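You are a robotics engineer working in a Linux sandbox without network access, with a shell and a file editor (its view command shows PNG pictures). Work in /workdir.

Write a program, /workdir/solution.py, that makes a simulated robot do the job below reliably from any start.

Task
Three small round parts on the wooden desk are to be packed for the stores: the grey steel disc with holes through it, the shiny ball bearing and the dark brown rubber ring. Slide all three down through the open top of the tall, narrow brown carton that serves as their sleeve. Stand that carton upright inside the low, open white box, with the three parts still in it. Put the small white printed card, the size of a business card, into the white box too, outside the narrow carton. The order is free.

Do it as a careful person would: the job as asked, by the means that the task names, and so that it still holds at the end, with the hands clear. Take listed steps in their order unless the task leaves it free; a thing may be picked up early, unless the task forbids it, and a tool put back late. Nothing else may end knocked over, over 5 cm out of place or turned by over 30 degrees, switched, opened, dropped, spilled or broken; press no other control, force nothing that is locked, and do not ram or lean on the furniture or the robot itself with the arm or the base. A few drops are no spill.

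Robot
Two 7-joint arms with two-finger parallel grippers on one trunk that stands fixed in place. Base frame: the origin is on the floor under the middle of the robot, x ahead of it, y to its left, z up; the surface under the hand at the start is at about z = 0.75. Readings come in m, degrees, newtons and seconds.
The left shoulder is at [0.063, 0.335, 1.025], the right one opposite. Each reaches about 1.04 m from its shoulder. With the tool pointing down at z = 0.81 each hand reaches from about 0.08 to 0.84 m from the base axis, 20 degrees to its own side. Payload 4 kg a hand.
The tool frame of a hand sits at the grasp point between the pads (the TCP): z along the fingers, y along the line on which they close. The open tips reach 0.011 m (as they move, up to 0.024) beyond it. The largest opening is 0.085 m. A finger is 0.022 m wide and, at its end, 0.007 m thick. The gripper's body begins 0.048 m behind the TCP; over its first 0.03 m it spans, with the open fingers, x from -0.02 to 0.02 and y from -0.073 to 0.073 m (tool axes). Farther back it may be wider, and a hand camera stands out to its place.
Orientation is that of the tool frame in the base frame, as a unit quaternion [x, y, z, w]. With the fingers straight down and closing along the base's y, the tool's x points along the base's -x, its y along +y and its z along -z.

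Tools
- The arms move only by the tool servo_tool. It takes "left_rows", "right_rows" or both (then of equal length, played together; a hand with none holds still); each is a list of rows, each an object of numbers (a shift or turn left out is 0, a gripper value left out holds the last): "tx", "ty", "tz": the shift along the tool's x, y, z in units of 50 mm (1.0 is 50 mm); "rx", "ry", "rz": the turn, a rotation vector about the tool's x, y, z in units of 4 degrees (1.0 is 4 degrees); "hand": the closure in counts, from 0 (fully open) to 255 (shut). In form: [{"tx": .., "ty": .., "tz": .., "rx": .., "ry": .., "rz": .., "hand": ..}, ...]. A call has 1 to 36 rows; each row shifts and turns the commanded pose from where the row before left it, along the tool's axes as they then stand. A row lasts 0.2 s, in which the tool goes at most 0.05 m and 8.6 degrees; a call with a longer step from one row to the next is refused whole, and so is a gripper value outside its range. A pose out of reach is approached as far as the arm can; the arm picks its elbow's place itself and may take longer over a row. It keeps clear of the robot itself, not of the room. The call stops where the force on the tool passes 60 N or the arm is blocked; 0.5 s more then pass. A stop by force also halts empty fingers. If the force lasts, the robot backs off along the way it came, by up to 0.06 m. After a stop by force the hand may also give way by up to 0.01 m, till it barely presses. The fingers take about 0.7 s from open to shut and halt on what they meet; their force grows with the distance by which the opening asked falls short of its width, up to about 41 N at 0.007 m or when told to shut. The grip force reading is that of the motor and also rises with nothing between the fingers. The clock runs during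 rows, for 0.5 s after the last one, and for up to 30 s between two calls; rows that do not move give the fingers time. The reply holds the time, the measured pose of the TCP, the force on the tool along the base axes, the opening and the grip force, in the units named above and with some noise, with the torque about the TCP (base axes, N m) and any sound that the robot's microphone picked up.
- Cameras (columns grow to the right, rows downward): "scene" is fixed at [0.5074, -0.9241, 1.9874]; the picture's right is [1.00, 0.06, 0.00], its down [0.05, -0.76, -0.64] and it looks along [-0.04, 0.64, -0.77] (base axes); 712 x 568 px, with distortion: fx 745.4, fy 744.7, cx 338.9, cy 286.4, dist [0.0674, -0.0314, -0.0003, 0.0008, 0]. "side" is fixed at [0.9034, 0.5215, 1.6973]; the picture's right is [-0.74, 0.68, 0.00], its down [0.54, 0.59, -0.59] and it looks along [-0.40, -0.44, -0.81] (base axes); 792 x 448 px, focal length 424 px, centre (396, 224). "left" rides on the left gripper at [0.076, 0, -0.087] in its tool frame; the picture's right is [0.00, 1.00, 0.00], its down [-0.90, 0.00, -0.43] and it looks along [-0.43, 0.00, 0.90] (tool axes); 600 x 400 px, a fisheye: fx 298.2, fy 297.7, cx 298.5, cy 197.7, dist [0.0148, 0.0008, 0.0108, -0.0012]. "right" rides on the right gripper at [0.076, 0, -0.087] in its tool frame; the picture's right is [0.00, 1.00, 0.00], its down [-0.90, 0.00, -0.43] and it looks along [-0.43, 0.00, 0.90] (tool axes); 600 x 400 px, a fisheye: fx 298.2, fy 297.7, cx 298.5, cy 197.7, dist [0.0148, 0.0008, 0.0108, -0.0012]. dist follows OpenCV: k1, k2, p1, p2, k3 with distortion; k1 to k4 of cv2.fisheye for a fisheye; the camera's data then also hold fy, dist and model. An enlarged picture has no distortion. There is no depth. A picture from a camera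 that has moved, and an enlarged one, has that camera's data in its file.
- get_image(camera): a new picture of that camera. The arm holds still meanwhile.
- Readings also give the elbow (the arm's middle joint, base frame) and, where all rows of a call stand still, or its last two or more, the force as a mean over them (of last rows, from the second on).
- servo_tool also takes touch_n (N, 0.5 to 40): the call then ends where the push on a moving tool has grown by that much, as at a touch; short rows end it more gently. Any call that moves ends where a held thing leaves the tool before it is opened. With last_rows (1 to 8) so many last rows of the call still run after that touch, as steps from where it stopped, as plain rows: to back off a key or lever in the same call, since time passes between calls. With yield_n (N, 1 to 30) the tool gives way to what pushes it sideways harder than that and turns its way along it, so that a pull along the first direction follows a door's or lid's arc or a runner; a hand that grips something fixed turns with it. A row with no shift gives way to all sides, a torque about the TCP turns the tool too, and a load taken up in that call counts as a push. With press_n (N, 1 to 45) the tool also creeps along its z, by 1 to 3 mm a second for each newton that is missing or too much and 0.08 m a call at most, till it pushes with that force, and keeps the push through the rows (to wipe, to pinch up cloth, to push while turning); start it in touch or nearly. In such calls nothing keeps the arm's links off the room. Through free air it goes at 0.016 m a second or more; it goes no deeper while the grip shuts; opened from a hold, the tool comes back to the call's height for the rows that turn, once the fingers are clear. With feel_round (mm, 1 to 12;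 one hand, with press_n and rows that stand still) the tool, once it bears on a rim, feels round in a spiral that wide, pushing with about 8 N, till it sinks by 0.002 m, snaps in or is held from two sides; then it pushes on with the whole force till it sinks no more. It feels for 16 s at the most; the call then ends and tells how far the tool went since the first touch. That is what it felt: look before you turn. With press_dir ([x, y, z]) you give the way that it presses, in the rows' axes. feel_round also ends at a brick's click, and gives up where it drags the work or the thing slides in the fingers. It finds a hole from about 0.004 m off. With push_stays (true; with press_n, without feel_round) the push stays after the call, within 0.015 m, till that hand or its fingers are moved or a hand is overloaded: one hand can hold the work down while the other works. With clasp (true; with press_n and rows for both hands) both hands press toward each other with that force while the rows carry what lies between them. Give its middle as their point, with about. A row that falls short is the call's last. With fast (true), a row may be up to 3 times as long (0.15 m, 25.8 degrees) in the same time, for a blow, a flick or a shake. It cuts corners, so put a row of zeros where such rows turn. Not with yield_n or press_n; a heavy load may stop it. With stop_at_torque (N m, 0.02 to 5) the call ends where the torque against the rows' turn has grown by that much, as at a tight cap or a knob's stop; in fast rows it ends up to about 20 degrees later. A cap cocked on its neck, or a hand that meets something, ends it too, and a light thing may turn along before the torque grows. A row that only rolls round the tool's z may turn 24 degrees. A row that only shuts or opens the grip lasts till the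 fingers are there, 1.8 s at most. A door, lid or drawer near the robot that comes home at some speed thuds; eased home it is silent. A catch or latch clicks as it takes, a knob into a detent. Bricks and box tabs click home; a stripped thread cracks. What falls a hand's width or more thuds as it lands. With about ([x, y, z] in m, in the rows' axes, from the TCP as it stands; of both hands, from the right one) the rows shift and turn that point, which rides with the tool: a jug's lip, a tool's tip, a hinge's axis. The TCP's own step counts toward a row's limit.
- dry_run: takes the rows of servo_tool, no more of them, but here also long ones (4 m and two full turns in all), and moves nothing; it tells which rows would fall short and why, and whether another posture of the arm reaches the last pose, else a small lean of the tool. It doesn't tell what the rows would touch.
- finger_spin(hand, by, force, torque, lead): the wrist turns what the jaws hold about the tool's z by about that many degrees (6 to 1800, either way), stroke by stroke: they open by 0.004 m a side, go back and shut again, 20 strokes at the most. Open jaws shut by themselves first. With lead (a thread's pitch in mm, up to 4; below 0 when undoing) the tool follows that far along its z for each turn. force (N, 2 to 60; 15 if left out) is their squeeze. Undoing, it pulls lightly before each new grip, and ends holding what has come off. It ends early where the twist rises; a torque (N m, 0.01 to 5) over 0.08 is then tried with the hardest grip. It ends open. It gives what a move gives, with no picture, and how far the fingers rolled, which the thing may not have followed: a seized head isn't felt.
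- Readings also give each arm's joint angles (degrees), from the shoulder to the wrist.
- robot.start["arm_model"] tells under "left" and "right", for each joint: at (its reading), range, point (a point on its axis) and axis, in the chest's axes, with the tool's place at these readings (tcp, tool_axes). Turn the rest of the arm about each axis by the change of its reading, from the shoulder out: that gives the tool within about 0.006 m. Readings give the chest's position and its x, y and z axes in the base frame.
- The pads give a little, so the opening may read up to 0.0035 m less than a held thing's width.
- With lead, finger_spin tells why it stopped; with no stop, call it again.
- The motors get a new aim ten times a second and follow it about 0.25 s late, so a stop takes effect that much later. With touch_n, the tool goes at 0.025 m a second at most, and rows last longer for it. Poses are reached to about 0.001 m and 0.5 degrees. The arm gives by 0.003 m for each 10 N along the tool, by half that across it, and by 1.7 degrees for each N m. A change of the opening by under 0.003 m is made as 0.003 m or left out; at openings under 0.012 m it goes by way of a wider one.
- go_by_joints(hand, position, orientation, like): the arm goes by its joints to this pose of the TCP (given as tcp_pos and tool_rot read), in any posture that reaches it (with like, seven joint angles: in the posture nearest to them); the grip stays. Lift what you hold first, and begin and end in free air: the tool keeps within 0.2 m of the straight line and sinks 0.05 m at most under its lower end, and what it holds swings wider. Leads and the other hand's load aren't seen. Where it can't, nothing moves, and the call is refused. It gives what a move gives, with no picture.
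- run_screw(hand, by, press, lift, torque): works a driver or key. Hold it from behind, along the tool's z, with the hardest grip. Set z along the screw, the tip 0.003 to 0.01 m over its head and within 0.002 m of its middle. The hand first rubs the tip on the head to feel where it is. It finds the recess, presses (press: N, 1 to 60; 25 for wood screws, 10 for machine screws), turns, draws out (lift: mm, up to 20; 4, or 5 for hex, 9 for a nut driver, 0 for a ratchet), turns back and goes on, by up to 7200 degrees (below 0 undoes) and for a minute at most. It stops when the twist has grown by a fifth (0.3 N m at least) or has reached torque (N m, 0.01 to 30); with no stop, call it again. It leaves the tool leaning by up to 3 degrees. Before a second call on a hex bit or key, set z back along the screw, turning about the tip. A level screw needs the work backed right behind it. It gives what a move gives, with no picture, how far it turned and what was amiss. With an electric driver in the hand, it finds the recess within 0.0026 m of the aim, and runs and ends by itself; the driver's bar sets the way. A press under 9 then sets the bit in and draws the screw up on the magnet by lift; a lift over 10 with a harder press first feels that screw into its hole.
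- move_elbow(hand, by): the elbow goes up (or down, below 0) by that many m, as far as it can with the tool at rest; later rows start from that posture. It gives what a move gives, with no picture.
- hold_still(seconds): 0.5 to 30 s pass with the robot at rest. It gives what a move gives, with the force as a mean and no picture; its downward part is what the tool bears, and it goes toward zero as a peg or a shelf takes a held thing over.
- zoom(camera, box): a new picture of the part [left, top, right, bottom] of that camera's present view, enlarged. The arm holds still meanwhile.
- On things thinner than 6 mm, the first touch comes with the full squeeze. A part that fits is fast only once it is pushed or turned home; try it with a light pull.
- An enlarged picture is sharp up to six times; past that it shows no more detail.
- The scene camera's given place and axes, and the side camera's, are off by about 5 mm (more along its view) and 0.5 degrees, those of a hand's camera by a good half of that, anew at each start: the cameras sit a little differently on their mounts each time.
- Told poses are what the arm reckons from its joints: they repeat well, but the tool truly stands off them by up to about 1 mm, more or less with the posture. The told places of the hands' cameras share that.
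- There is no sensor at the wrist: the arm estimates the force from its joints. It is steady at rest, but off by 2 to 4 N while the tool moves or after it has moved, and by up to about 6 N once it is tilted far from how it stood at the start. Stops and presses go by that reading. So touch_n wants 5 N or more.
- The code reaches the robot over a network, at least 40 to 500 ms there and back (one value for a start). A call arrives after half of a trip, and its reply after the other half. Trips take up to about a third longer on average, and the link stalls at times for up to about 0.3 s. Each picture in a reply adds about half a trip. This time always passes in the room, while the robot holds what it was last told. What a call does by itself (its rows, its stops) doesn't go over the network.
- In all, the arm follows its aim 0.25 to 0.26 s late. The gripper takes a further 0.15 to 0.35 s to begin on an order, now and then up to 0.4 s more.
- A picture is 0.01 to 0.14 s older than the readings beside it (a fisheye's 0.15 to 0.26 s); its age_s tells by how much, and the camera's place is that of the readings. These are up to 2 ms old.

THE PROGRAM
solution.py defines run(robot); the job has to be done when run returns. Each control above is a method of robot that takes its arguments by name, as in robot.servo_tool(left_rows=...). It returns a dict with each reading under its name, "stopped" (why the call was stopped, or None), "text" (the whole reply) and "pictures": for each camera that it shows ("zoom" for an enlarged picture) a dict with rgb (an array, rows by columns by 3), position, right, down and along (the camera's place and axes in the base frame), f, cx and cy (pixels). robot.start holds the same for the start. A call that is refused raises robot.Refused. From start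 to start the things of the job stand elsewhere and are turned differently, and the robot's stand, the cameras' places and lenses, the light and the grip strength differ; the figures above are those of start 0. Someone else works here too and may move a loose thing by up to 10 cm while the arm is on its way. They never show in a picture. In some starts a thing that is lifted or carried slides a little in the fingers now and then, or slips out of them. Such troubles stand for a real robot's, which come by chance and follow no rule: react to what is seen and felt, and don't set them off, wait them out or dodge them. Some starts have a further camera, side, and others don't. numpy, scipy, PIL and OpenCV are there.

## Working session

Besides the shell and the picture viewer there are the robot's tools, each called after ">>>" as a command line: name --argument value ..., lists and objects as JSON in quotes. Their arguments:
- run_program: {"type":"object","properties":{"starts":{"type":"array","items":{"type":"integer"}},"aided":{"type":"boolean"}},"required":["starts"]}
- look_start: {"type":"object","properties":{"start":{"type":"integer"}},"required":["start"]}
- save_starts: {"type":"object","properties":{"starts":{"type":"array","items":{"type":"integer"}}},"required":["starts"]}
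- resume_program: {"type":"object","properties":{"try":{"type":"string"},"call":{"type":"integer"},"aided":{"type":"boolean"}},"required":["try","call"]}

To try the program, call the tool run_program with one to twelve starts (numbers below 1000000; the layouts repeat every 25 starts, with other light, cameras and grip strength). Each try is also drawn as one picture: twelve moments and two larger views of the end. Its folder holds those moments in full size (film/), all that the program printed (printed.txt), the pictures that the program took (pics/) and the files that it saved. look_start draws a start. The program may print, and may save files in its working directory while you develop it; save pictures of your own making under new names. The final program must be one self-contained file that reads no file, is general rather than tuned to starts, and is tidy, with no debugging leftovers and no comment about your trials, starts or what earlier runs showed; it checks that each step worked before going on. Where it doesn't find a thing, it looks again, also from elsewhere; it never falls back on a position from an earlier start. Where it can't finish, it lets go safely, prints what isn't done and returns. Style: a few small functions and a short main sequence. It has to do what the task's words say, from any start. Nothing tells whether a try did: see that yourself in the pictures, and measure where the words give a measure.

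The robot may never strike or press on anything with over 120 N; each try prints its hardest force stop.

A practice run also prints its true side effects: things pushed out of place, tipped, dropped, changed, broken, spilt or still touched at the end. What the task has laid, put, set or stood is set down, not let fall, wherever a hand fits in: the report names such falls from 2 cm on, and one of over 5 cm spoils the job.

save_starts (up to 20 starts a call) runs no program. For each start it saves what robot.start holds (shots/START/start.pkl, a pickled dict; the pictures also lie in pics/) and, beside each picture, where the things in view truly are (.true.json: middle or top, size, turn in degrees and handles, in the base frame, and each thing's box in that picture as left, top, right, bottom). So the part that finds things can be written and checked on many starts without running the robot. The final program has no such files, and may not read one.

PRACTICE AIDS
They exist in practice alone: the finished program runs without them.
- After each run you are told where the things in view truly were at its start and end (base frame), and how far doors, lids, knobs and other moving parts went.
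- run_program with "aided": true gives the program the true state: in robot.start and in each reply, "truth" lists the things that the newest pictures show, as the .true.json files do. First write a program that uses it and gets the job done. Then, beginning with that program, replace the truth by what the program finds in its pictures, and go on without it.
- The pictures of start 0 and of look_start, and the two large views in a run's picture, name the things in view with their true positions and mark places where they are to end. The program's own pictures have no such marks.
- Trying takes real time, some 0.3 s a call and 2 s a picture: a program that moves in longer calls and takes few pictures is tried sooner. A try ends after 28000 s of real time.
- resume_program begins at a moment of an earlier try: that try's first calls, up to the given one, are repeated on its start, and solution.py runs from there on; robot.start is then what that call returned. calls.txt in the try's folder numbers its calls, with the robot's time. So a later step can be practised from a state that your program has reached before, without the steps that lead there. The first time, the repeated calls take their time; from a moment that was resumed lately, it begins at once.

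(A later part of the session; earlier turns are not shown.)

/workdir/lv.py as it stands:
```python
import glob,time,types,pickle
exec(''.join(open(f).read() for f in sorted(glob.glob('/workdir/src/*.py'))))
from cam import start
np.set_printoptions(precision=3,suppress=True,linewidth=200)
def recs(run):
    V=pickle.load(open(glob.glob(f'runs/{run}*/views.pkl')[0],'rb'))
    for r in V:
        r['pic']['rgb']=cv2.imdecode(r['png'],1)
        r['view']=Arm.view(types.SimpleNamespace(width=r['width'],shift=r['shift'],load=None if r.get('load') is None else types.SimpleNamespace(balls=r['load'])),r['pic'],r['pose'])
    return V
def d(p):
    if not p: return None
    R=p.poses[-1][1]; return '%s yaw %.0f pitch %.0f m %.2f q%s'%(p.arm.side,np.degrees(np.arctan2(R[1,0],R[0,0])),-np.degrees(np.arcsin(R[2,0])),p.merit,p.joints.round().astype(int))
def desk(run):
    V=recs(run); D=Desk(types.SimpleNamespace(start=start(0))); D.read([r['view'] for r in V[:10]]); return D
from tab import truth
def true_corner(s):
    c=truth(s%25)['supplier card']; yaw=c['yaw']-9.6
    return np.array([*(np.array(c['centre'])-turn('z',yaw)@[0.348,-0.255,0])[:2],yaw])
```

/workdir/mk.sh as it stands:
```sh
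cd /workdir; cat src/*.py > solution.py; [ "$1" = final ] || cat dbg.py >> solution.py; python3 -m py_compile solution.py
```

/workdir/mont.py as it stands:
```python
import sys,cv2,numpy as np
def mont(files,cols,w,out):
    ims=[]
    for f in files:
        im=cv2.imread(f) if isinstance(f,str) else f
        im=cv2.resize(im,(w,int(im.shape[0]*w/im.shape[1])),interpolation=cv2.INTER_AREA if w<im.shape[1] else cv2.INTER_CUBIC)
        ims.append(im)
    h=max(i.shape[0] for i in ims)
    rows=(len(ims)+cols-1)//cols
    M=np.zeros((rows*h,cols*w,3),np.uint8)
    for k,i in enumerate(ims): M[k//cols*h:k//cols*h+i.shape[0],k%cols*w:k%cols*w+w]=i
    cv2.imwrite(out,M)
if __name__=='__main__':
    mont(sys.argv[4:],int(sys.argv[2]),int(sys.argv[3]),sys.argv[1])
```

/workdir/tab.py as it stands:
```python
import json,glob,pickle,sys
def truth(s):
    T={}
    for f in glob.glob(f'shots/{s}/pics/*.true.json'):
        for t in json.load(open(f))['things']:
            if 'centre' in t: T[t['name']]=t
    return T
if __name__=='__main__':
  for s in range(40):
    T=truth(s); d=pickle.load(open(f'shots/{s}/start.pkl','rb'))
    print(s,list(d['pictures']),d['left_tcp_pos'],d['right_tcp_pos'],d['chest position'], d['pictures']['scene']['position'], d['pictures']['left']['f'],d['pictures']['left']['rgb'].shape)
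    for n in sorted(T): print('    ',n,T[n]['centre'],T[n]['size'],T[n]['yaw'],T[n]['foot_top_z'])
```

```bash
cd /workdir && cat src/g_card.py src/h_main.py; cat dbg.py; cat sim.py; cat ed.py; cat lg.sh
```

```text
# ---------------------------------------------------------------- the card

SLANT = 30                              # the card sticks out over the left edge at this angle
INSET = 0.011                           # with its middle this far from the edge
BITE = 0.02                             # how much of it the pads take
END_GRIP = np.array([0.009, CARD[1] / 2 - BITE + tip_reach(0), 0])      # TCPs in the card's frame
SIDE_GRIP = np.array([BITE - CARD[0] / 2 - tip_reach(0), -0.008, 0])


def level(heading):
    """Tool orientation with the fingers level along a heading, one over the other."""
    return pointing_down(heading + 90, 0, -90)


def edge_spot(desk, inset):
    return np.array([*to_room(desk.corner, [0.085, -inset, 0])[:2], desk.corner[2] + SLANT])


def plan_slide(desk, goal):
    """A stroke with two fingertips on the card that brings it nearer to a spot."""
    card = desk.spots["card"].copy()
    card[2] = goal[2] + wrap(card[2] - goal[2], 180)
    strokes = np.ceil(max(apart(card, goal) / 0.2, abs(card[2] - goal[2]) / 45, 0.1))

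    def plans(end):
        for arm, yaw, pitch in product(desk.arms, range(-90, 91, 30), (0, -15, -25, -35)):
            poses = []
            for spot in (card, end):
                rotation = pointing_down(spot[2] + yaw, pitch)
                tip = rotation @ [0.011 * np.sign(pitch), 0, tip_reach(0.016)]
                poses.append((to_room(spot, [0, -0.012, CARD[2]]) - tip, rotation))
            yield desk.plan(arm, [above(poses[0], 0.07), *poses], 0.016,
                            cost=abs(pitch) / 60 + abs(yaw) / 200 + arm.parked)

    for detour in (0, 25, -25, 50, -50, 75, -75, 100, -100):
        end = card + turn("z", detour) @ (goal - card) / strokes
        way = np.linspace(card, end, 9)[2:] * [1, 1, 0] + DESK * UP
        room = min(desk.gaps(way).min(), desk.clutter_gaps(way).min() + 0.02)
        plan = best(plans(end)) if room > 0.055 else None
        if plan:
            return plan, end
    return None, None


def slide_card(desk, plan, end):
    """Press the fingertips on the card, draw it along and look where it has got to."""
    arm = desk.begin(plan, 0.016)
    _, start, finish = plan.poses
    arm.move(above(start, 0.006), 0.015)
    press = dict(press_n=9, press_dir=(-UP @ start[1]).tolist())
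    arm.play([{}] * 6, None, push_stays=True, **press)
    target = np.array([*finish[0][:2], arm.pose[0][2]]), finish[1]
    arm.play([{}] + arm.rows(between(arm.aim, target, 0.0065, 2)), None, **press)
    arm.steer(above(arm.aim, 0.02), 0.004, 2)
    arm.aim = arm.pose
    desk.spots["card"] = end
    sight_card(desk, [arm])


def sight_card(desk, arms):
    """Look closely at the card, and at the desk's edge if that is near."""
    view = desk.look_at(to_room(desk.spots["card"], [0, 0, 0]), arms, -0.02)
    desk.update("card", view, radius=0.06)
    if apart(desk.spots["card"], edge_spot(desk, INSET)) < 0.07:
        corner, score = comb(OUTLINES["edge"], view, desk.corner, (0, 0.013, 2))
        if score > SURE:
            desk.corner = corner


def overhang_card(desk):
    """Slide the card till one end sticks out over the desk's left edge."""
    sight_card(desk, desk.arms)
    for _ in range(12):
        card, goal = desk.spots["card"], edge_spot(desk, INSET)
        twist = abs(wrap(card[2] - goal[2], 180))
        if abs(to_local(desk.corner, card)[1] + INSET) < 0.003 and apart(card, goal) < 0.02 and twist < 6:
            return
        if apart(card, goal) > 0.06 or twist > 15:
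            goal = edge_spot(desk, 0.04)
        plan, end = plan_slide(desk, goal)
        if plan:
            slide_card(desk, plan, end)
        else:
            shift_carton(desk)
    raise Setback("the card could not be slid to the edge")


def take_card(desk, arm, pose, length):
    """Creep round the card and shut the fingers gently on it; back off if they don't feel it."""
    before = arm.aim
    if arm.creep(pose) < 0.004:
        arm.grip(0.012)
        arm.grip(0)
    if not arm.feels_something() or arm.width > 0.004:
        arm.grip(0.025)
        arm.move(before, 0.01)
        raise Setback(f"the {arm.side} hand missed the card")
    lean = pointing_down(0, 0, -30 * arm.sign)
    edge = to_room(free_spot(desk), 0.002 * UP), lean
    arm.load = Load("card", behind(edge, tip_reach(0) - BITE + length))


def pinch_card(desk):
    """Take the overhanging end by its faces with the left hand and lift the card in over the desk."""
    card = desk.spots["card"].copy()
    card[2] = desk.corner[2] + SLANT + wrap(card[2] - desk.corner[2] - SLANT, 180)
    pose = to_room(card, END_GRIP + CARD[2] * UP), level(card[2] - 90)
    before = behind(pose, 0.04)
    arm = desk.begin(desk.plan(desk.left, [above(before, 0.1), before, pose], 0.025), 0.025)
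    arm.move(before, 0.015)
    take_card(desk, arm, pose, CARD[1])
    del desk.spots["card"]
    arm.move(above(pose, 0.015), 0.008)
    arm.move(above(behind(pose, -0.065), 0.08), 0.02)


def plan_hand_over(desk):
    """Plans for both hands to meet over bare desk, the card tilted up toward the right one."""
    options = []
    for x, y, yaw, height in product((0.17, 0.22), (0.2, 0.1, 0), (25, 40), (0.15, 0.22, 0.32)):
        middle = np.array([to_room(desk.corner, [x, y - desk.corner[1], 0])[0], y, DESK + height])
        card = turn("ZY", (yaw, 55))
        offer = middle + card @ END_GRIP, card @ level(-90)
        take = middle + card @ SIDE_GRIP, card @ level(0) * [-1, -1, 1]
        pair = [desk.plan(desk.left, [offer, behind(offer, 0.08)], 0.025, cost=5 * height),
                desk.plan(desk.right, [behind(take, 0.045), take], 0.025)]
        if all(pair) and min(desk.clearance([offer, take], 0.025)) > 0.05:
            options.append(pair)
    if not options:
        raise Setback("the hands have no room to meet")
    return max(options, key=lambda pair: pair[0].merit + pair[1].merit)


def hand_over(desk):
    """Pass the card to the right hand, which takes it by a long side."""
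    offer, take = plan_hand_over(desk)
    left = desk.begin(offer)
    take_card(desk, desk.begin(take, 0.025, alone=False), take.poses[1], CARD[0])
    left.release(0.025)
    left.move(offer.poses[1], 0.015)


def plan_lay(desk):
    """Stand the card's free edge near one end of the box, leaning toward the middle."""
    def plans():
        for end, lean, pitch in product((0, 180), (20, 28, 36), (0, -10, 10)):
            for flip in ([1, 1, 1], [-1, -1, 1]):
                spot = desk.spots["box"] + end * UP
                rotation = pointing_down(spot[2], 0, -lean) @ turn("y", pitch) * flip
                edge = rotation @ [0, 0, tip_reach(0) - BITE + CARD[0]]
                height = WALL + 0.003 + CARD[1] / 2 * abs(rotation[2, 0])
                pose = to_room(spot, [0, 0.014 - BOX[1] / 2, height]) - edge, rotation
                yield desk.plan(desk.right, [above(pose, 0.12), pose], 0.014,
                                cost=abs(pitch) / 10 - lean / 40)

    return best(plans())


def lay_card(desk):
    """Set the card's edge on the box's floor, and let it down off the lower finger."""
    plan, planned = plan_lay(desk), desk.spots["box"]
    arm = desk.begin(plan, alone=False)
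    desk.update("box", arm.look())
    pose = plan.poses[1][0] + (desk.spots["box"] - planned) * [1, 1, 0], plan.poses[1][1]
    arm.move(above(pose, 0.08), 0.015)
    if arm.creep(pose) > 0.015:
        arm.move(plan.poses[0], 0.015)
        raise Setback("the card did not reach the box's floor")
    arm.release(0.014)
    arm.creep(behind(arm.aim, 0.03))
    desk.spots["card"] = desk.spots["box"]
    view = desk.look_at(to_room(desk.spots["box"], 0.05 * UP), [arm])
    desk.update("box", view)
    desk.update("card", view, radius=0.12, rise=WALL)


def pack_card(desk):
    if plan_lay(desk) is None:
        shift_carton(desk)
    overhang_card(desk)
    pinch_card(desk)
    hand_over(desk)
    lay_card(desk)


# ---------------------------------------------------------------- the job

def undone(desk):
    """What is still missing, going by the last look at the desk."""
    checks = {"the three parts are not all in the carton": desk.packed >= 3 and not desk.parts,
              "the card is not in the white box": desk.in_box("card"),
              "the carton does not stand in the white box": desk.in_box("carton")}
    return [text for text, done in checks.items() if not done]


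def work(desk):
    """Do whatever the last look has left to do."""
    for name in ("carton", "box", "card"):
        if name not in desk.spots:
            raise Setback(f"the {name} is not in sight")
    while desk.parts:
        pack_part(desk)
    if not desk.in_box("card"):
        pack_card(desk)
    if not desk.in_box("carton"):
        box_carton(desk)


def set_down(desk, arm):
    """Put what a hand holds back on the desk."""
    rest = arm.load.rest
    desk.begin(desk.plan(arm, [above(rest, 0.05), rest], arm.width))
    arm.creep(rest)
    arm.release(PART_OPEN if arm.load.name == "part" else arm.width + 0.02)
    arm.creep(behind(arm.aim, 0.03))


def clear_hands(desk):
    """Leave both hands empty and up in the air."""
    for arm in desk.arms:
        with suppress(Setback, arm.robot.Refused):
            if arm.load:
                set_down(desk, arm)
            arm.rise()


def run(robot):
    desk = Desk(robot)
    for desk.setbacks in range(6):
        try:
            desk.survey()
            if not undone(desk):
                print("Done.")
                return
            work(desk)
        except (Setback, robot.Refused) as trouble:
            print("Looking again:", trouble)
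            clear_hands(desk)
    clear_hands(desk)
    print("Not done:", "; ".join(undone(desk)) or "the last look at the result")


# ======== development wrapper
import sys as _s, time as _t, pickle as _pk, traceback as _tb
_log = open('log.txt', 'w'); _T = {}; _now = [0, 0]; _views = []
np.set_printoptions(precision=3, suppress=True, linewidth=220)
def _p(*a): print('[%d %.0fs]' % tuple(_now), *a, file=_log, flush=True)
class _R:
    def __init__(s, r): s.r = r; s.start = r.start; s.Refused = r.Refused; s.last = r.start; s.tr(r.start)
    def tr(s, rep):
        for t in rep.get('truth') or []:
            if 'centre' in t and t['name'] in ('narrow carton', 'small white box', 'supplier card', 'threading die', 'ball bearing', 'oil seal'):
                o = _T.get(t['name']); _T[t['name']] = t
                if o and (np.linalg.norm(np.subtract(o['centre'], t['centre'])) > 0.0025 or abs(o.get('tilt', 0) - t.get('tilt', 0)) > 2):
                    x = ''
                    for side in ('left', 'right'):
                        d = Rotation.from_quat(s.last[side + '_tool_rot']).inv().apply(np.subtract(t['centre'], s.last[side + '_tcp_pos']))
                        if np.linalg.norm(d) < 0.11: x += ' in %s tool %s' % (side, (d * 1000).round(1))
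                    _p('      TRUTH', t['name'], t['centre'], 'yaw', t.get('yaw'), 'tilt', t.get('tilt'), x)
    def __getattr__(s, n):
        def f(**k):
            try: rep = getattr(s.r, n)(**k)
            except s.r.Refused as e: _p('REFUSED', n, e, np.round(k.get('like', 0))); raise
            _now[0] += 1; _now[1] = rep.get('time', _now[1])
            if 'left_tcp_pos' in rep:
                s.last = rep; side = k.get('hand') or ('left' if 'left_rows' in k else 'right')
                if k.get(side + '_rows') != [{}]:
                    _p('   .', n[:5], side, len(k.get(side + '_rows', [])), rep[side + '_tcp_pos'], 'f', rep[side + '_ft_force'], 'w', rep[side + '_width'], rep[side + '_finger_force'], 'q', np.round(rep[side + '_joint angles']).astype(int), rep.get('heard', ''))
                if rep.get('heard'): _p('HEARD', rep['heard'])
            if rep['stopped']: _p('STOPPED', rep['stopped'][:150])
            s.tr(rep); return rep
        return f
def _wrap(name, owner=None):
    g = getattr(owner, name) if owner else globals()[name]
    def f(*a, **k):
        _p('>', name, *[x for x in a if isinstance(x, (str, int))]); return g(*a, **k)
    setattr(owner, name, f) if owner else globals().__setitem__(name, f)
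for _n in 'pick_part insert_part shift_carton box_carton pick_carton stand_carton slide_card pinch_card hand_over lay_card raise_carton set_down'.split():
    if _n in globals(): _wrap(_n)
_wrap('survey', Desk)
_low0 = Desk.low_way
def _low(s, plan):
    w = _low0(s, plan); _p('LOWWAY', plan.arm.load.name, w and round(w[0][0][2] - DESK, 3)); return w
Desk.low_way = _low
_cp0 = confirm_part
def confirm_part(view, e):
    s = _cp0(view, e); c = [_T[n] for n in ('threading die', 'ball bearing', 'oil seal') if n in _T]; x = ''
    if c and s is not None:
        c = min(c, key=lambda t: apart(t['centre'], s)); x = 'err %s %s' % (c['name'][-4:], ((s[:2] - c['centre'][:2]) * 1000).round(1))
    _p('FIND near part 1', '' if s is None else str(s) + x); return s
_find0 = find
def find(outline, views, region, *a):
    r = _find0(outline, views, region, *a)
    name = [n for n, o in OUTLINES.items() if o.points.shape == outline.points.shape and np.allclose(o.points[..., :2], outline.points[..., :2])]
    name = name[0] if name else '?'
    tn = {'carton': ['narrow carton'], 'box': ['small white box'], 'card': ['supplier card'], 'part': ['threading die', 'ball bearing', 'oil seal']}.get(name, [])
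    o = []
    for s in r:
        c = [_T[n] for n in tn if n in _T]; x = ''
        if c:
            c = min(c, key=lambda t: apart(t['centre'], s)); x = 'err %s %s %.1f' % (c['name'][-4:], ((s[:2] - c['centre'][:2]) * 1000).round(1), wrap(s[2] - c['yaw'], 180) * (name != 'part'))
        o.append('%s %.2f %s' % (s, likeness(outline, views, s[None])[0], x))
    _p('FIND', name, len(views), '|'.join(o)); return r
_view0 = Arm.view
def _view(s, picture, pose, **k):
    _views.append(dict(call=_now[0], side=s.side, pic={a: b for a, b in picture.items() if a != 'rgb'}, png=cv2.imencode('.png', picture['rgb'])[1], pose=pose, width=s.width, shift=s.shift, load=s.load and s.load.balls, truth=dict(_T), stack=[f.name for f in _tb.extract_stack()]))
    return _view0(s, picture, pose, **k)
Arm.view = _view
_init0 = Setback.__init__
def _init(s, *a): _p('SETBACK', *a); Exception.__init__(s, *a)
Setback.__init__ = _init
_run0 = run
def run(robot):
    try: _run0(_R(robot))
    except Exception: _p('CRASH', _tb.format_exc()); print(_tb.format_exc()[-80:])
    _p('cpu', _t.process_time()); _pk.dump(_views, open('views.pkl', 'wb'))
# planner-only dry simulation on true layouts, optionally with one thing displaced
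import sys
from lv import *
import lv
G=lv.__dict__
D0=desk('012_start54'); C0=true_corner(54)
class Ref(Exception): pass
def simulate(s,seed=None,verbose=False):
    T=truth(s); W={n:np.array([*T[n]['centre'][:2],T[n]['yaw']]) for n in ('narrow carton','small white box','supplier card','threading die','ball bearing','oil seal')}
    D=Desk(types.SimpleNamespace(start=start(s),Refused=Ref)); D.corner=true_corner(s); log=[]
    D.room=ndimage.map_coordinates(D0.room,np.moveaxis((to_room(C0,to_local(D.corner,AREA))-AREA[0,0])/CELL,-1,0)[:2],order=1,mode='nearest')
    rad=dict(zip(W,(.04,.085,.045,.022,.022,.022)))
    if seed is not None:
        rng=np.random.default_rng(seed*100+s)
        while 1:
            n=rng.choice(list(W)); p=W[n]+turn('z',rng.uniform(0,360))@[rng.uniform(.04,.1),0,0]+[0,0,rng.uniform(-20,20)]
            if all(apart(p,W[m])>rad[n]+rad[m]+.01 for m in W if m!=n) and to_local(D.corner,p)[0]>rad[n] and D.clutter_gaps(p[None]*[1,1,0])[0]>rad[n]: W[n]=p; log.append('moved '+n[-6:]); break
    D.spots=dict(zip(('carton','box','card'),W.values())); D.parts=list(W.values())[3:]
    def steer(a,pose,*x,**k):
        f=a.postures(through([a.aim,pose]))
        if f is None: log.append('UNREACH')
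        else:
            i=np.abs(f[0][0]-a.joints).max(1).argmin(); a.joints=f[0][-1,i]
        a.aim=a.pose=pose; a.parked=False
    def swing(a,pose,j,*x):
        if a.load: log.append('swing-'+a.load.name)
        a.aim=a.pose=pose; a.joints=j; a.parked=False
    def grip(a,w): a.width=max(w,.001); a.squeeze=10
    Arm.steer=steer; Arm.swing=swing; Arm.grip=grip; Arm.look=lambda a:None; Arm.play=lambda *a,**k:None
    G['confirm']=lambda n,v,e,**k:e; G['confirm_part']=lambda v,e:e; G['comb']=lambda *a:(0,0)
    sc=G.setdefault('sc0',G['shift_carton']); G['shift_carton']=lambda d,*a:(log.append('shift%d'%len(d.parts)),sc(d,*a))
    ps=G.setdefault('ps0',G['slide_card']); G['slide_card']=lambda d,*a:(log.append('s'),ps(d,*a))
    pp=G.setdefault('pp0',G['pick_part']); G['pick_part']=lambda d,p:(log.append('%s%.0f'%(p.arm.side[0],-np.degrees(np.arcsin(p.poses[0][1][2,0])))),pp(d,p))
    b0=G.setdefault('b0',Desk.begin)
    def begin(d,p,*a,**k):
        if p and d.clearance(through(p.poses),a[0] if a else p.arm.width)[1]<0: log.append('clutter%.0f'%(1000*d.clearance(through(p.poses),a[0] if a else p.arm.width)[1]))
        return b0(d,p,*a,**k)
    Desk.begin=begin; t=time.time()
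    try: G['work'](D)
    except Setback as e:
        import traceback; log.append('FAIL %s %s'%([f.name for f in traceback.extract_tb(e.__traceback__)][2:],e)); log.append(str(D.spots)+str(D.parts))
    print(s,seed,'%.0fs'%(time.time()-t),*log,flush=True); return D
if __name__=='__main__':
    for seed in sys.argv[1:]:
        for s in range(25): simulate(s,None if seed=='n' else int(seed))
import glob
def sub(p,a,b):
    p=glob.glob('/workdir/src/'+p+'*')[0] if len(p)==1 else p
    s=open(p).read(); assert s.count(a)==1,(p,s.count(a),a); open(p,'w').write(s.replace(a,b))
# usage: lg.sh run [from-call] [all]
for d in runs/$1*; do echo "== $d"; if [ -n "$3" ]; then cat $d/log.txt; else grep -v "\]    \. " $d/log.txt; fi | grep "^\[" | awk -v n=${2:-0} -v m=${4:-9999} '{k=substr($1,2)+0} k>=n && k<=m' | cut -c1-190; done
```

```bash
cd /workdir && nproc && bash mk.sh && (timeout 550 python3 sim.py 1 > v/sim1.txt 2>&1 & timeout 550 python3 sim.py 2 > v/sim2.txt 2>&1 & wait); grep -h -E "FAIL|UNREACH|clutter" v/sim1.txt v/sim2.txt | cut -c1-420; wc -l v/sim1.txt v/sim2.txt
```

```text
2
3 1 3s moved ng die l20 swing-part l20 l30 clutter-18 s s s
10 1 3s moved l seal r10 r30 swing-part r30 clutter-5 s s s
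21 1 4s moved te box shift3 UNREACH l10 l20 r20 s s s
10 2 3s moved te box l20 swing-part r10 r30 clutter-5 s s s
21 2 4s moved r card shift3 UNREACH l10 l20 r-10 s s s
  25 v/sim1.txt
  25 v/sim2.txt
  50 total
```

>>> run_program --starts '[50,52,53,55,58,71]' --aided true

```text
start 50: the program ran to its end; ended at 773 s after 419 calls; force stops 0; side effects: none; picture: runs/014_start50/film.png
truly, at the start (base frame, m): threading die middle [0.407, 0.264, 0.757], turned -137.0 degrees; narrow carton middle [0.61, 0.223, 0.835], turned -179.0 degrees; ball bearing middle [0.589, -0.038, 0.756], turned -138.0 degrees; oil seal middle [0.465, 0.139, 0.754], turned -143.0 degrees; small white box top [0.611, -0.322, 0.754], turned -116.0 degrees; supplier card middle [0.695, 0.33, 0.75], turned 9.0 degrees; small white box middle [0.611, -0.322, 0.785], turned -116.0 degrees
truly, at the end (base frame, m): threading die middle [0.574, -0.308, 0.801], turned 125.0 degrees; narrow carton middle [0.581, -0.308, 0.839], turned 155.0 degrees; ball bearing middle [0.587, -0.308, 0.778], turned 3.0 degrees; oil seal middle [0.578, -0.3, 0.779], turned -99.0 degrees; small white box top [0.611, -0.322, 0.754], turned -116.0 degrees; supplier card middle [0.637, -0.346, 0.754], turned -26.0 degrees; small white box middle [0.611, -0.322, 0.785], turned -116.0 degrees; hub drawing middle [0.893, -0.403, 0.75], its own corners [[0.96, -0.541, 0.75], [1.046, -0.383, 0.75], [0.826, -0.264, 0.751], [0.74, -0.422, 0.75]], 100% lying open; pencil middle [1.0, -0.288, 0.76], turned 3.0 degrees; sketch pad middle [0.985, -0.208, 0.753], turned -92.0 degrees
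truly, parts that move: desk chair seat turns from -170 (shut) to 170 (open) degrees: -0 at the start, -0 to -0 on the way, -0 at the end; far pedestal top drawer slides from 0 (shut) to 400 (open) mm: 20 at the start, 20 to 20 on the way, 20 at the end
Looking again: the box is not where it was expected
Looking again: the box is not where it was expected
Looking again: the box is not where it was expected
Done.

start 52: the program ran to its end; ended at 870 s after 427 calls; force stops 0; side effects: none; picture: runs/014_start52/film.png
truly, at the start (base frame, m): threading die middle [0.57, 0.042, 0.757], turned 99.0 degrees; narrow carton middle [0.494, 0.173, 0.835], turned 85.0 degrees; ball bearing middle [0.48, 0.091, 0.756], turned -72.0 degrees; oil seal middle [0.637, -0.227, 0.754], turned -62.0 degrees; small white box top [0.494, -0.193, 0.754], turned 32.0 degrees; supplier card middle [0.765, 0.22, 0.75], turned 4.0 degrees; small white box middle [0.494, -0.193, 0.785], turned 32.0 degrees
truly, at the end (base frame, m): threading die middle [0.462, -0.168, 0.776], turned -146.0 degrees; narrow carton middle [0.475, -0.165, 0.839], turned 122.0 degrees; ball bearing middle [0.479, -0.153, 0.807], turned 17.0 degrees; oil seal middle [0.488, -0.169, 0.809], turned -165.0 degrees; small white box top [0.494, -0.193, 0.754], turned 32.0 degrees; supplier card middle [0.506, -0.227, 0.754], turned -59.0 degrees; small white box middle [0.494, -0.193, 0.785], turned 32.0 degrees
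truly, parts that move: far pedestal top drawer slides from 0 (shut) to 400 (open) mm: 20 at the start, 20 to 20 on the way, 20 at the end; desk chair seat turns from -170 (shut) to 170 (open) degrees: -0 at the start, -0 to -0 on the way, -0 at the end
Looking again: the carton is not where it was expected
Looking again: the carton is not where it was expected
Looking again: the carton is not where it was expected
Looking again: the card is not where it was expected
Done.

start 53: the program ran to its end; ended at 803 s after 469 calls; force stops 0; side effects: none; picture: runs/014_start53/film.png
truly, at the start (base frame, m): threading die middle [0.816, 0.118, 0.757], turned -179.0 degrees; narrow carton middle [0.753, 0.079, 0.835], turned -160.0 degrees; ball bearing middle [0.665, -0.024, 0.756], turned 18.0 degrees; oil seal middle [0.775, 0.203, 0.754], turned -172.0 degrees; small white box top [0.674, -0.212, 0.754], turned -103.0 degrees; supplier card middle [0.782, 0.286, 0.75], turned 14.0 degrees; small white box middle [0.674, -0.212, 0.785], turned -103.0 degrees
truly, at the end (base frame, m): threading die middle [0.684, 0.011, 0.791], turned -168.0 degrees; narrow carton middle [0.686, 0.023, 0.835], turned 180.0 degrees; ball bearing middle [0.671, 0.035, 0.787], turned -90.0 degrees; oil seal middle [0.686, 0.016, 0.767], turned 103.0 degrees; small white box top [0.674, -0.212, 0.754], turned -103.0 degrees; supplier card middle [0.705, -0.224, 0.754], turned -13.0 degrees; small white box middle [0.674, -0.212, 0.785], turned -103.0 degrees
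truly, parts that move: far pedestal top drawer slides from 0 (shut) to 400 (open) mm: 20 at the start, 20 to 20 on the way, 20 at the end; desk chair seat turns from -170 (shut) to 170 (open) degrees: -0 at the start, -0 to -0 on the way, -0 at the end
Looking again: the box is not where it was expected
Looking again: the box is not where it was expected
Looking again: the box is not where it was expected
Looking again: the box is not where it was expected
Looking again: the carton is not in the right hand
Looking again: the box is not where it was expected
Not done: the carton does not stand in the white box

start 55: the program ran to its end; ended at 487 s after 255 calls; force stops 0; side effects: none; picture: runs/014_start55/film.png
truly, at the start (base frame, m): threading die middle [0.611, -0.206, 0.757], turned -133.0 degrees; narrow carton middle [0.718, -0.036, 0.835], turned -25.0 degrees; ball bearing middle [0.801, -0.1, 0.756], turned -159.0 degrees; oil seal middle [0.615, -0.066, 0.754], turned -75.0 degrees; small white box top [0.598, -0.346, 0.754], turned 154.0 degrees; supplier card middle [0.79, 0.09, 0.75], turned 5.0 degrees; small white box middle [0.598, -0.346, 0.785], turned 154.0 degrees
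truly, at the end (base frame, m): threading die middle [0.587, -0.375, 0.783], turned -135.0 degrees; narrow carton middle [0.584, -0.375, 0.839], turned -116.0 degrees; ball bearing middle [0.583, -0.374, 0.798], turned -153.0 degrees; oil seal middle [0.586, -0.376, 0.771], turned -68.0 degrees; small white box top [0.597, -0.346, 0.754], turned 154.0 degrees; supplier card middle [0.609, -0.312, 0.754], turned 64.0 degrees; small white box middle [0.597, -0.346, 0.785], turned 154.0 degrees; desk chair seat middle [0.432, -0.403, 0.599], turned to -0.0 degrees (shut -170.0, open 170.0)
truly, parts that move: far pedestal top drawer slides from 0 (shut) to 400 (open) mm: 20 at the start, 20 to 20 on the way, 20 at the end; desk chair seat turns from -170 (shut) to 170 (open) degrees: -0 at the start, -0 to -0 on the way, -0 at the end
Done.

start 58: the program ran to its end; ended at 679 s after 318 calls; force stops 0; side effects: none; picture: runs/014_start58/film.png
truly, at the start (base frame, m): threading die middle [0.611, 0.264, 0.757], turned 140.0 degrees; narrow carton middle [0.395, 0.179, 0.835], turned 72.0 degrees; ball bearing middle [0.401, 0.039, 0.756], turned 135.0 degrees; oil seal middle [0.627, 0.143, 0.754], turned 106.0 degrees; small white box top [0.573, -0.053, 0.754], turned -40.0 degrees; supplier card middle [0.677, 0.344, 0.75], turned 16.0 degrees; small white box middle [0.573, -0.053, 0.785], turned -40.0 degrees
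truly, at the end (base frame, m): threading die middle [0.549, -0.074, 0.777], turned 123.0 degrees; narrow carton middle [0.552, -0.078, 0.839], turned 51.0 degrees; ball bearing middle [0.537, -0.066, 0.813], turned -102.0 degrees; oil seal middle [0.565, -0.088, 0.78], turned -119.0 degrees; small white box top [0.573, -0.053, 0.754], turned -41.0 degrees; supplier card middle [0.592, -0.021, 0.754], turned 50.0 degrees; small white box middle [0.573, -0.053, 0.785], turned -41.0 degrees
truly, parts that move: far pedestal top drawer slides from 0 (shut) to 400 (open) mm: 20 at the start, 20 to 20 on the way, 20 at the end; desk chair seat turns from -170 (shut) to 170 (open) degrees: -0 at the start, -0 to -0 on the way, -0 at the end
Done.

start 71: the program ran to its end; ended at 580 s after 287 calls; force stops 0; side effects: none; picture: runs/014_start71/film.png
truly, at the start (base frame, m): threading die middle [0.591, 0.064, 0.757], turned -113.0 degrees; narrow carton middle [0.473, 0.16, 0.835], turned -179.0 degrees; ball bearing middle [0.696, 0.093, 0.756], turned -131.0 degrees; oil seal middle [0.715, -0.241, 0.754], turned -83.0 degrees; small white box top [0.554, -0.198, 0.754], turned -89.0 degrees; supplier card middle [0.724, 0.236, 0.75], turned 12.0 degrees; small white box middle [0.554, -0.198, 0.785], turned -89.0 degrees
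truly, at the end (base frame, m): threading die middle [0.507, -0.194, 0.776], turned -88.0 degrees; narrow carton middle [0.521, -0.206, 0.839], turned -178.0 degrees; ball bearing middle [0.532, -0.199, 0.777], turned 96.0 degrees; oil seal middle [0.525, -0.217, 0.805], turned -171.0 degrees; small white box top [0.554, -0.198, 0.754], turned -89.0 degrees; supplier card middle [0.589, -0.205, 0.754], turned 2.0 degrees; small white box middle [0.554, -0.198, 0.785], turned -89.0 degrees; desk chair seat middle [0.432, -0.298, 0.599], turned to -0.0 degrees (shut -170.0, open 170.0)
truly, parts that move: far pedestal top drawer slides from 0 (shut) to 400 (open) mm: 20 at the start, 20 to 20 on the way, 20 at the end; desk chair seat turns from -170 (shut) to 170 (open) degrees: -0 at the start, -0 to -0 on the way, -0 at the end
Done.
```

```bash
cd /workdir && cat miss.py lv.py; for r in 50 52 53; do bash lg.sh 014_start$r | grep -B4 SETBACK | cut -c1-170; done
```

```text
from lv import *
import re,sys,os
from mont import mont
pat=sys.argv[2]; IM=[]; mx=int(sys.argv[3]) if len(sys.argv)>3 else 2
for dd in sorted(glob.glob('runs/'+sys.argv[1]+'*')):
    run=os.path.basename(dd); calls=[int(m) for m in re.findall(r'^\[(\d+) \d+s\] FIND (?:%s) 1 $'%pat,open(dd+'/log.txt').read(),re.M)][:mx]
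    if not calls: continue
    for r in recs(run):
        if r['call'] in calls:
            im=r['pic']['rgb'][...,::-1].copy(); m=np.isnan(r['view'].colour[...,0]); im[m]=im[m]*0.7+[70,0,0]
            cv2.putText(im,'%s %d'%(run,r['call']),(40,25),0,0.7,(0,255,0),2); IM.append(im)
print(len(IM)); mont(IM[:12],3,500,'v/a.jpg')
import glob,time,types,pickle
exec(''.join(open(f).read() for f in sorted(glob.glob('/workdir/src/*.py'))))
from cam import start
np.set_printoptions(precision=3,suppress=True,linewidth=200)
def recs(run):
    V=pickle.load(open(glob.glob(f'runs/{run}*/views.pkl')[0],'rb'))
    for r in V:
        r['pic']['rgb']=cv2.imdecode(r['png'],1)
        r['view']=Arm.view(types.SimpleNamespace(width=r['width'],shift=r['shift'],load=None if r.get('load') is None else types.SimpleNamespace(balls=r['load'])),r['pic'],r['pose'])
    return V
def d(p):
    if not p: return None
    R=p.poses[-1][1]; return '%s yaw %.0f pitch %.0f m %.2f q%s'%(p.arm.side,np.degrees(np.arctan2(R[1,0],R[0,0])),-np.degrees(np.arcsin(R[2,0])),p.merit,p.joints.round().astype(int))
def desk(run):
    V=recs(run); D=Desk(types.SimpleNamespace(start=start(0))); D.read([r['view'] for r in V[:10]]); return D
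from tab import truth
def true_corner(s):
    c=truth(s%25)['supplier card']; yaw=c['yaw']-9.6
    return np.array([*(np.array(c['centre'])-turn('z',yaw)@[0.348,-0.255,0])[:2],yaw])
[208 418s]       TRUTH narrow carton [0.633, -0.199, 0.931] yaw 155.0 tilt 0  in right tool [33.7  0.6 55.5]
[208 418s]       TRUTH ball bearing [0.638, -0.198, 0.87] yaw 2.0 tilt 56 
[208 418s]       TRUTH oil seal [0.631, -0.192, 0.875] yaw -97.0 tilt 56 
[210 418s] FIND box 1 
[210 418s] SETBACK the box is not where it was expected
--
[260 508s]       TRUTH narrow carton [0.635, -0.198, 0.931] yaw 154.0 tilt 0  in right tool [33.7  1.2 56.3]
[260 508s]       TRUTH ball bearing [0.641, -0.198, 0.87] yaw 0.0 tilt 56 
[260 508s]       TRUTH oil seal [0.634, -0.19, 0.874] yaw -99.0 tilt 56 
[262 509s] FIND box 1 
[262 509s] SETBACK the box is not where it was expected
--
[317 603s]       TRUTH narrow carton [0.636, -0.2, 0.931] yaw 155.0 tilt 1  in right tool [33.4  0.4 55.7]
[317 603s]       TRUTH ball bearing [0.642, -0.199, 0.87] yaw 1.0 tilt 57 
[317 603s]       TRUTH oil seal [0.634, -0.191, 0.874] yaw -99.0 tilt 57 
[319 604s] FIND box 1 
[319 604s] SETBACK the box is not where it was expected
[67 143s] LOWWAY part 0.241
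[68 145s]       TRUTH ball bearing [0.479, 0.094, 0.973] yaw -73.0 tilt 0  in left tool [ 0.2 -0.7 17.6]
[69 149s]       TRUTH ball bearing [0.496, 0.325, 0.987] yaw -30.0 tilt 80  in left tool [-0.7 -0.6 18. ]
[71 150s] FIND carton 1 
[71 150s] SETBACK the carton is not where it was expected
--
[118 243s] LOWWAY part 0.241
[119 245s]       TRUTH oil seal [0.636, -0.223, 0.963] yaw -60.0 tilt 4  in right tool [-4.7  0.5 26.9]
[120 249s]       TRUTH oil seal [0.497, 0.103, 0.982] yaw 7.0 tilt 65  in right tool [-4.  -1.2 26.8]
[122 250s] FIND carton 1 
[122 250s] SETBACK the carton is not where it was expected
--
[172 351s]       TRUTH ball bearing [0.479, 0.098, 0.991] yaw -80.0 tilt 0  in left tool [-1.1  0.  18.3]
[173 355s]       TRUTH ball bearing [0.492, 0.323, 1.005] yaw -5.0 tilt 80  in left tool [-0.9 -0.1 18. ]
[174 356s]       TRUTH ball bearing [0.492, 0.324, 0.986] yaw -6.0 tilt 80  in left tool [-1.2  0.  17.5]
[176 357s] FIND carton 1 
[176 357s] SETBACK the carton is not where it was expected
--
[334 702s]       TRUTH supplier card [0.514, -0.239, 0.777] yaw -59.0 tilt 124  in right tool [-7.9 -4.2 35.6]
[335 704s]       TRUTH supplier card [0.506, -0.227, 0.754] yaw -59.0 tilt 180  in right tool [ -8.1 -27.5  78.7]
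[342 721s] FIND box 1 [ 0.492 -0.192 32.1  ] 0.87 err  box [-1.6  0.6] 0.1
[342 721s] FIND card 1 
[342 721s] SETBACK the card is not where it was expected
[213 410s]       TRUTH narrow carton [0.671, -0.085, 0.926] yaw 167.0 tilt 0  in right tool [33.4 -0.6 61.3]
[213 410s]       TRUTH ball bearing [0.658, -0.075, 0.878] yaw -103.0 tilt 90 
[213 410s]       TRUTH oil seal [0.669, -0.092, 0.859] yaw 90.0 tilt 26 
[215 411s] FIND box 1 
[215 411s] SETBACK the box is not where it was expected
--
[264 491s]       TRUTH narrow carton [0.667, -0.086, 0.93] yaw 167.0 tilt 0  in right tool [32.   0.1 57.5]
[264 491s]       TRUTH ball bearing [0.655, -0.076, 0.881] yaw -103.0 tilt 90 
[264 491s]       TRUTH oil seal [0.666, -0.093, 0.862] yaw 91.0 tilt 27 
[266 492s] FIND box 1 
[266 492s] SETBACK the box is not where it was expected
--
[315 570s]       TRUTH narrow carton [0.667, -0.085, 0.93] yaw 167.0 tilt 0  in right tool [32.1  0.4 58.6]
[315 570s]       TRUTH ball bearing [0.655, -0.073, 0.882] yaw -103.0 tilt 90 
[315 570s]       TRUTH oil seal [0.666, -0.091, 0.863] yaw 91.0 tilt 27 
[317 571s] FIND box 1 
[317 571s] SETBACK the box is not where it was expected
--
[366 646s]       TRUTH narrow carton [0.669, -0.085, 0.93] yaw 168.0 tilt 0  in right tool [30.6  0.1 57.7]
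[366 646s]       TRUTH ball bearing [0.656, -0.073, 0.882] yaw -102.0 tilt 90 
[366 646s]       TRUTH oil seal [0.667, -0.092, 0.863] yaw 91.0 tilt 27 
[368 646s] FIND box 1 
[368 646s] SETBACK the box is not where it was expected
--
[416 722s]       TRUTH threading die [0.685, 0.012, 0.791] yaw -166.0 tilt 114 
[416 722s]       TRUTH narrow carton [0.687, 0.024, 0.835] yaw -180.0 tilt 0 
[416 722s]       TRUTH ball bearing [0.672, 0.036, 0.786] yaw -90.0 tilt 90 
[416 722s]       TRUTH oil seal [0.687, 0.016, 0.766] yaw 103.0 tilt 23 
[416 722s] SETBACK the carton is not in the right hand
--
[460 791s]       TRUTH narrow carton [0.669, -0.085, 0.931] yaw 167.0 tilt 0  in right tool [30.9 -0.  57.5]
[460 791s]       TRUTH ball bearing [0.657, -0.071, 0.883] yaw -102.0 tilt 90 
[460 791s]       TRUTH oil seal [0.667, -0.093, 0.863] yaw 90.0 tilt 25 
[462 792s] FIND box 1 
[462 792s] SETBACK the box is not where it was expected
```

```bash
cd /workdir && python3 miss.py 014 "box|carton|card" 4
```

```text
11
```

View /workdir/v/a.jpg

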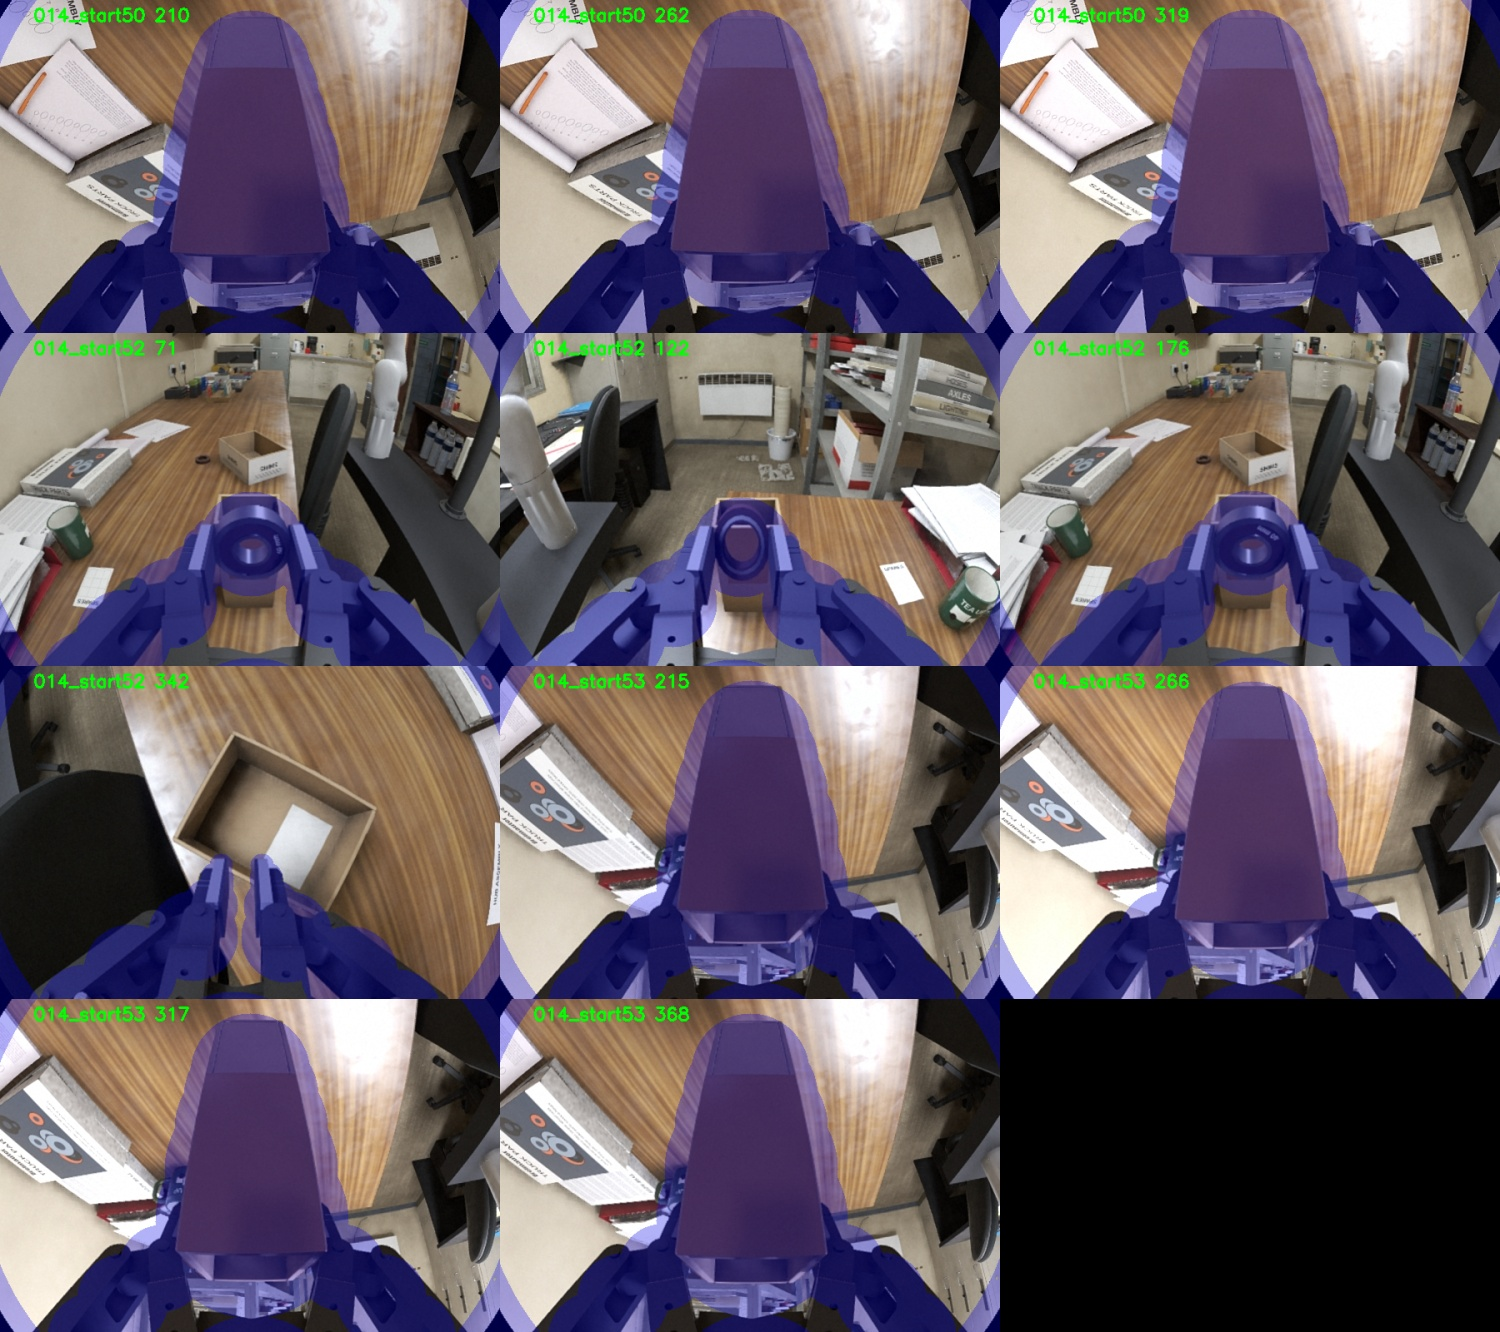

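```bash
cd /workdir && bash lg.sh 014_start53 405 a 420 | grep -v -E "die|bearing|seal"; for r in 50 52 53 55 58 71; do echo $r; bash lg.sh 014_start$r | grep -E "STOPPED|REFUSED|HEARD|LOWWAY card" | cut -c1-150; done
```

```text
== runs/014_start53
[406 700s] FIND box 10 [ 0.674 -0.212 76.706] 0.73 err  box [-0.4  0.3] -0.3
[406 700s] FIND carton 10 [0.683 0.023 0.675] 0.79 err rton [-0.4  0.8] -0.3
[406 700s] FIND card 10 [  0.704  -0.224 166.425] 0.55 err card [-0.5 -0.5] -0.6
[406 700s] FIND part 10 
[406 700s] > box_carton
[406 700s] > pick_carton
[407 710s]    . go_by right 0 [0.6264, 0.004, 1.1208] f [0.5, 1.3, 0.5] w 0.0699 0.1 q [  17   43    0   36  -29   91 -110] 
[408 711s]    . servo right 1 [0.6265, 0.0039, 1.1205] f [0.4, 1.6, 0.5] w 0.0852 0.1 q [  17   43    0   36  -28   91 -110] 
[409 713s]    . servo right 5 [0.6824, 0.023, 1.0005] f [1.3, 0.6, 0.9] w 0.0852 0.0 q [  17   54    0   36  -29   82 -104] 
[411 713s] FIND carton 1 [0.683 0.021 1.237] 0.90 err rton [ 0.2 -1.2] 0.2
[412 715s]    . servo right 4 [0.6826, 0.0207, 0.949] f [-0.6, 1.4, 2.0] w 0.0852 0.1 q [  17   56   -1   43  -29   75 -100] 
[413 718s]    . servo right 13 [0.6824, 0.0209, 0.9003] f [-0.1, 2.1, 2.1] w 0.0852 0.0 q [ 17  57  -1  48 -30  69 -96] 
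[414 719s]    . servo right 1 [0.6831, 0.021, 0.9001] f [1.0, 1.3, 2.0] w 0.056 0.1 q [ 17  58  -1  48 -30  69 -96] 
[415 720s]    . servo right 1 [0.683, 0.021, 0.9003] f [0.7, 1.2, 2.0] w 0.0508 9.2 q [ 17  57  -1  48 -30  69 -96] 
[416 722s]    . servo right 7 [0.6826, 0.0207, 0.9954] f [1.0, 0.8, -0.2] w 0.048 0.0 q [  17   54    0   37  -29   81 -103] 
[416 722s] STOPPED stopped in row 7 (right hand): the held thing left the tool; the commanded pose is now the measured one
[416 722s]       TRUTH narrow carton [0.687, 0.024, 0.835] yaw -180.0 tilt 0 
[416 722s] SETBACK the carton is not in the right hand
[417 724s]    . servo right 5 [0.6254, 0.0019, 1.1198] f [0.6, 1.3, -0.2] w 0.048 0.0 q [  17   43    0   37  -28   91 -109] 
[417 724s] > survey
[418 731s]    . go_by right 0 [0.3494, -0.6499, 1.1496] f [0.1, 0.8, -1.0] w 0.048 0.0 q [-49   9   2  78  -4  83  21] 
[419 734s]    . go_by left 0 [0.3833, 0.4123, 1.1198] f [0.4, 1.4, -0.6] w 0.0248 0.1 q [-22 -16   2 112 -12  59  28] 
50
[50 88s] HEARD thud
[98 167s] HEARD thud
[171 335s] LOWWAY card 0.143
[181 359s] LOWWAY card 0.176
[378 710s] STOPPED stopped in row 24 (right hand): the force on the tool changed by as much as was asked; the commanded pose now lies on the row's lin
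52
[51 107s] HEARD thud
[126 266s] STOPPED stopped in row 13 (right hand): the force on the tool changed by as much as was asked; the commanded pose now lies on the row's lin
[233 464s] HEARD thud
[257 514s] HEARD thud
[318 662s] LOWWAY card 0.313
[327 686s] LOWWAY card 0.346
[390 816s] STOPPED stopped in row 24 (right hand): the force on the tool changed by as much as was asked; the commanded pose now lies on the row's lin
53
[50 95s] HEARD thud
[107 189s] REFUSED go_by_joints it found no way there; nothing moved [ 47.  17.   0.  86.  36.  53. -62.]
[115 201s] HEARD thud
[175 330s] LOWWAY card 0.143
[185 352s] LOWWAY card 0.259
[416 722s] STOPPED stopped in row 7 (right hand): the held thing left the tool; the commanded pose is now the measured one
55
[50 95s] HEARD thud
[74 138s] HEARD thud
[98 182s] HEARD thud
[172 327s] LOWWAY card 0.143
[182 350s] LOWWAY card 0.231
[214 420s] STOPPED stopped in row 24 (right hand): the force on the tool changed by as much as was asked; the commanded pose now lies on the row's lin
58
[50 110s] HEARD thud
[73 169s] HEARD thud
[146 352s] LOWWAY card 0.213
[156 379s] LOWWAY card 0.246
[279 619s] HEARD thud
71
[67 135s] HEARD thud
[90 178s] HEARD thud
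[115 224s] HEARD thud
[202 403s] LOWWAY card 0.143
[212 429s] LOWWAY card []
[213 431s] REFUSED go_by_joints it found no way there; nothing moved [-25.  24. -68.  84.  41.  66.  45.]
[245 513s] STOPPED stopped in row 24 (right hand): the force on the tool changed by as much as was asked; the commanded pose now lies on the row's lin
```

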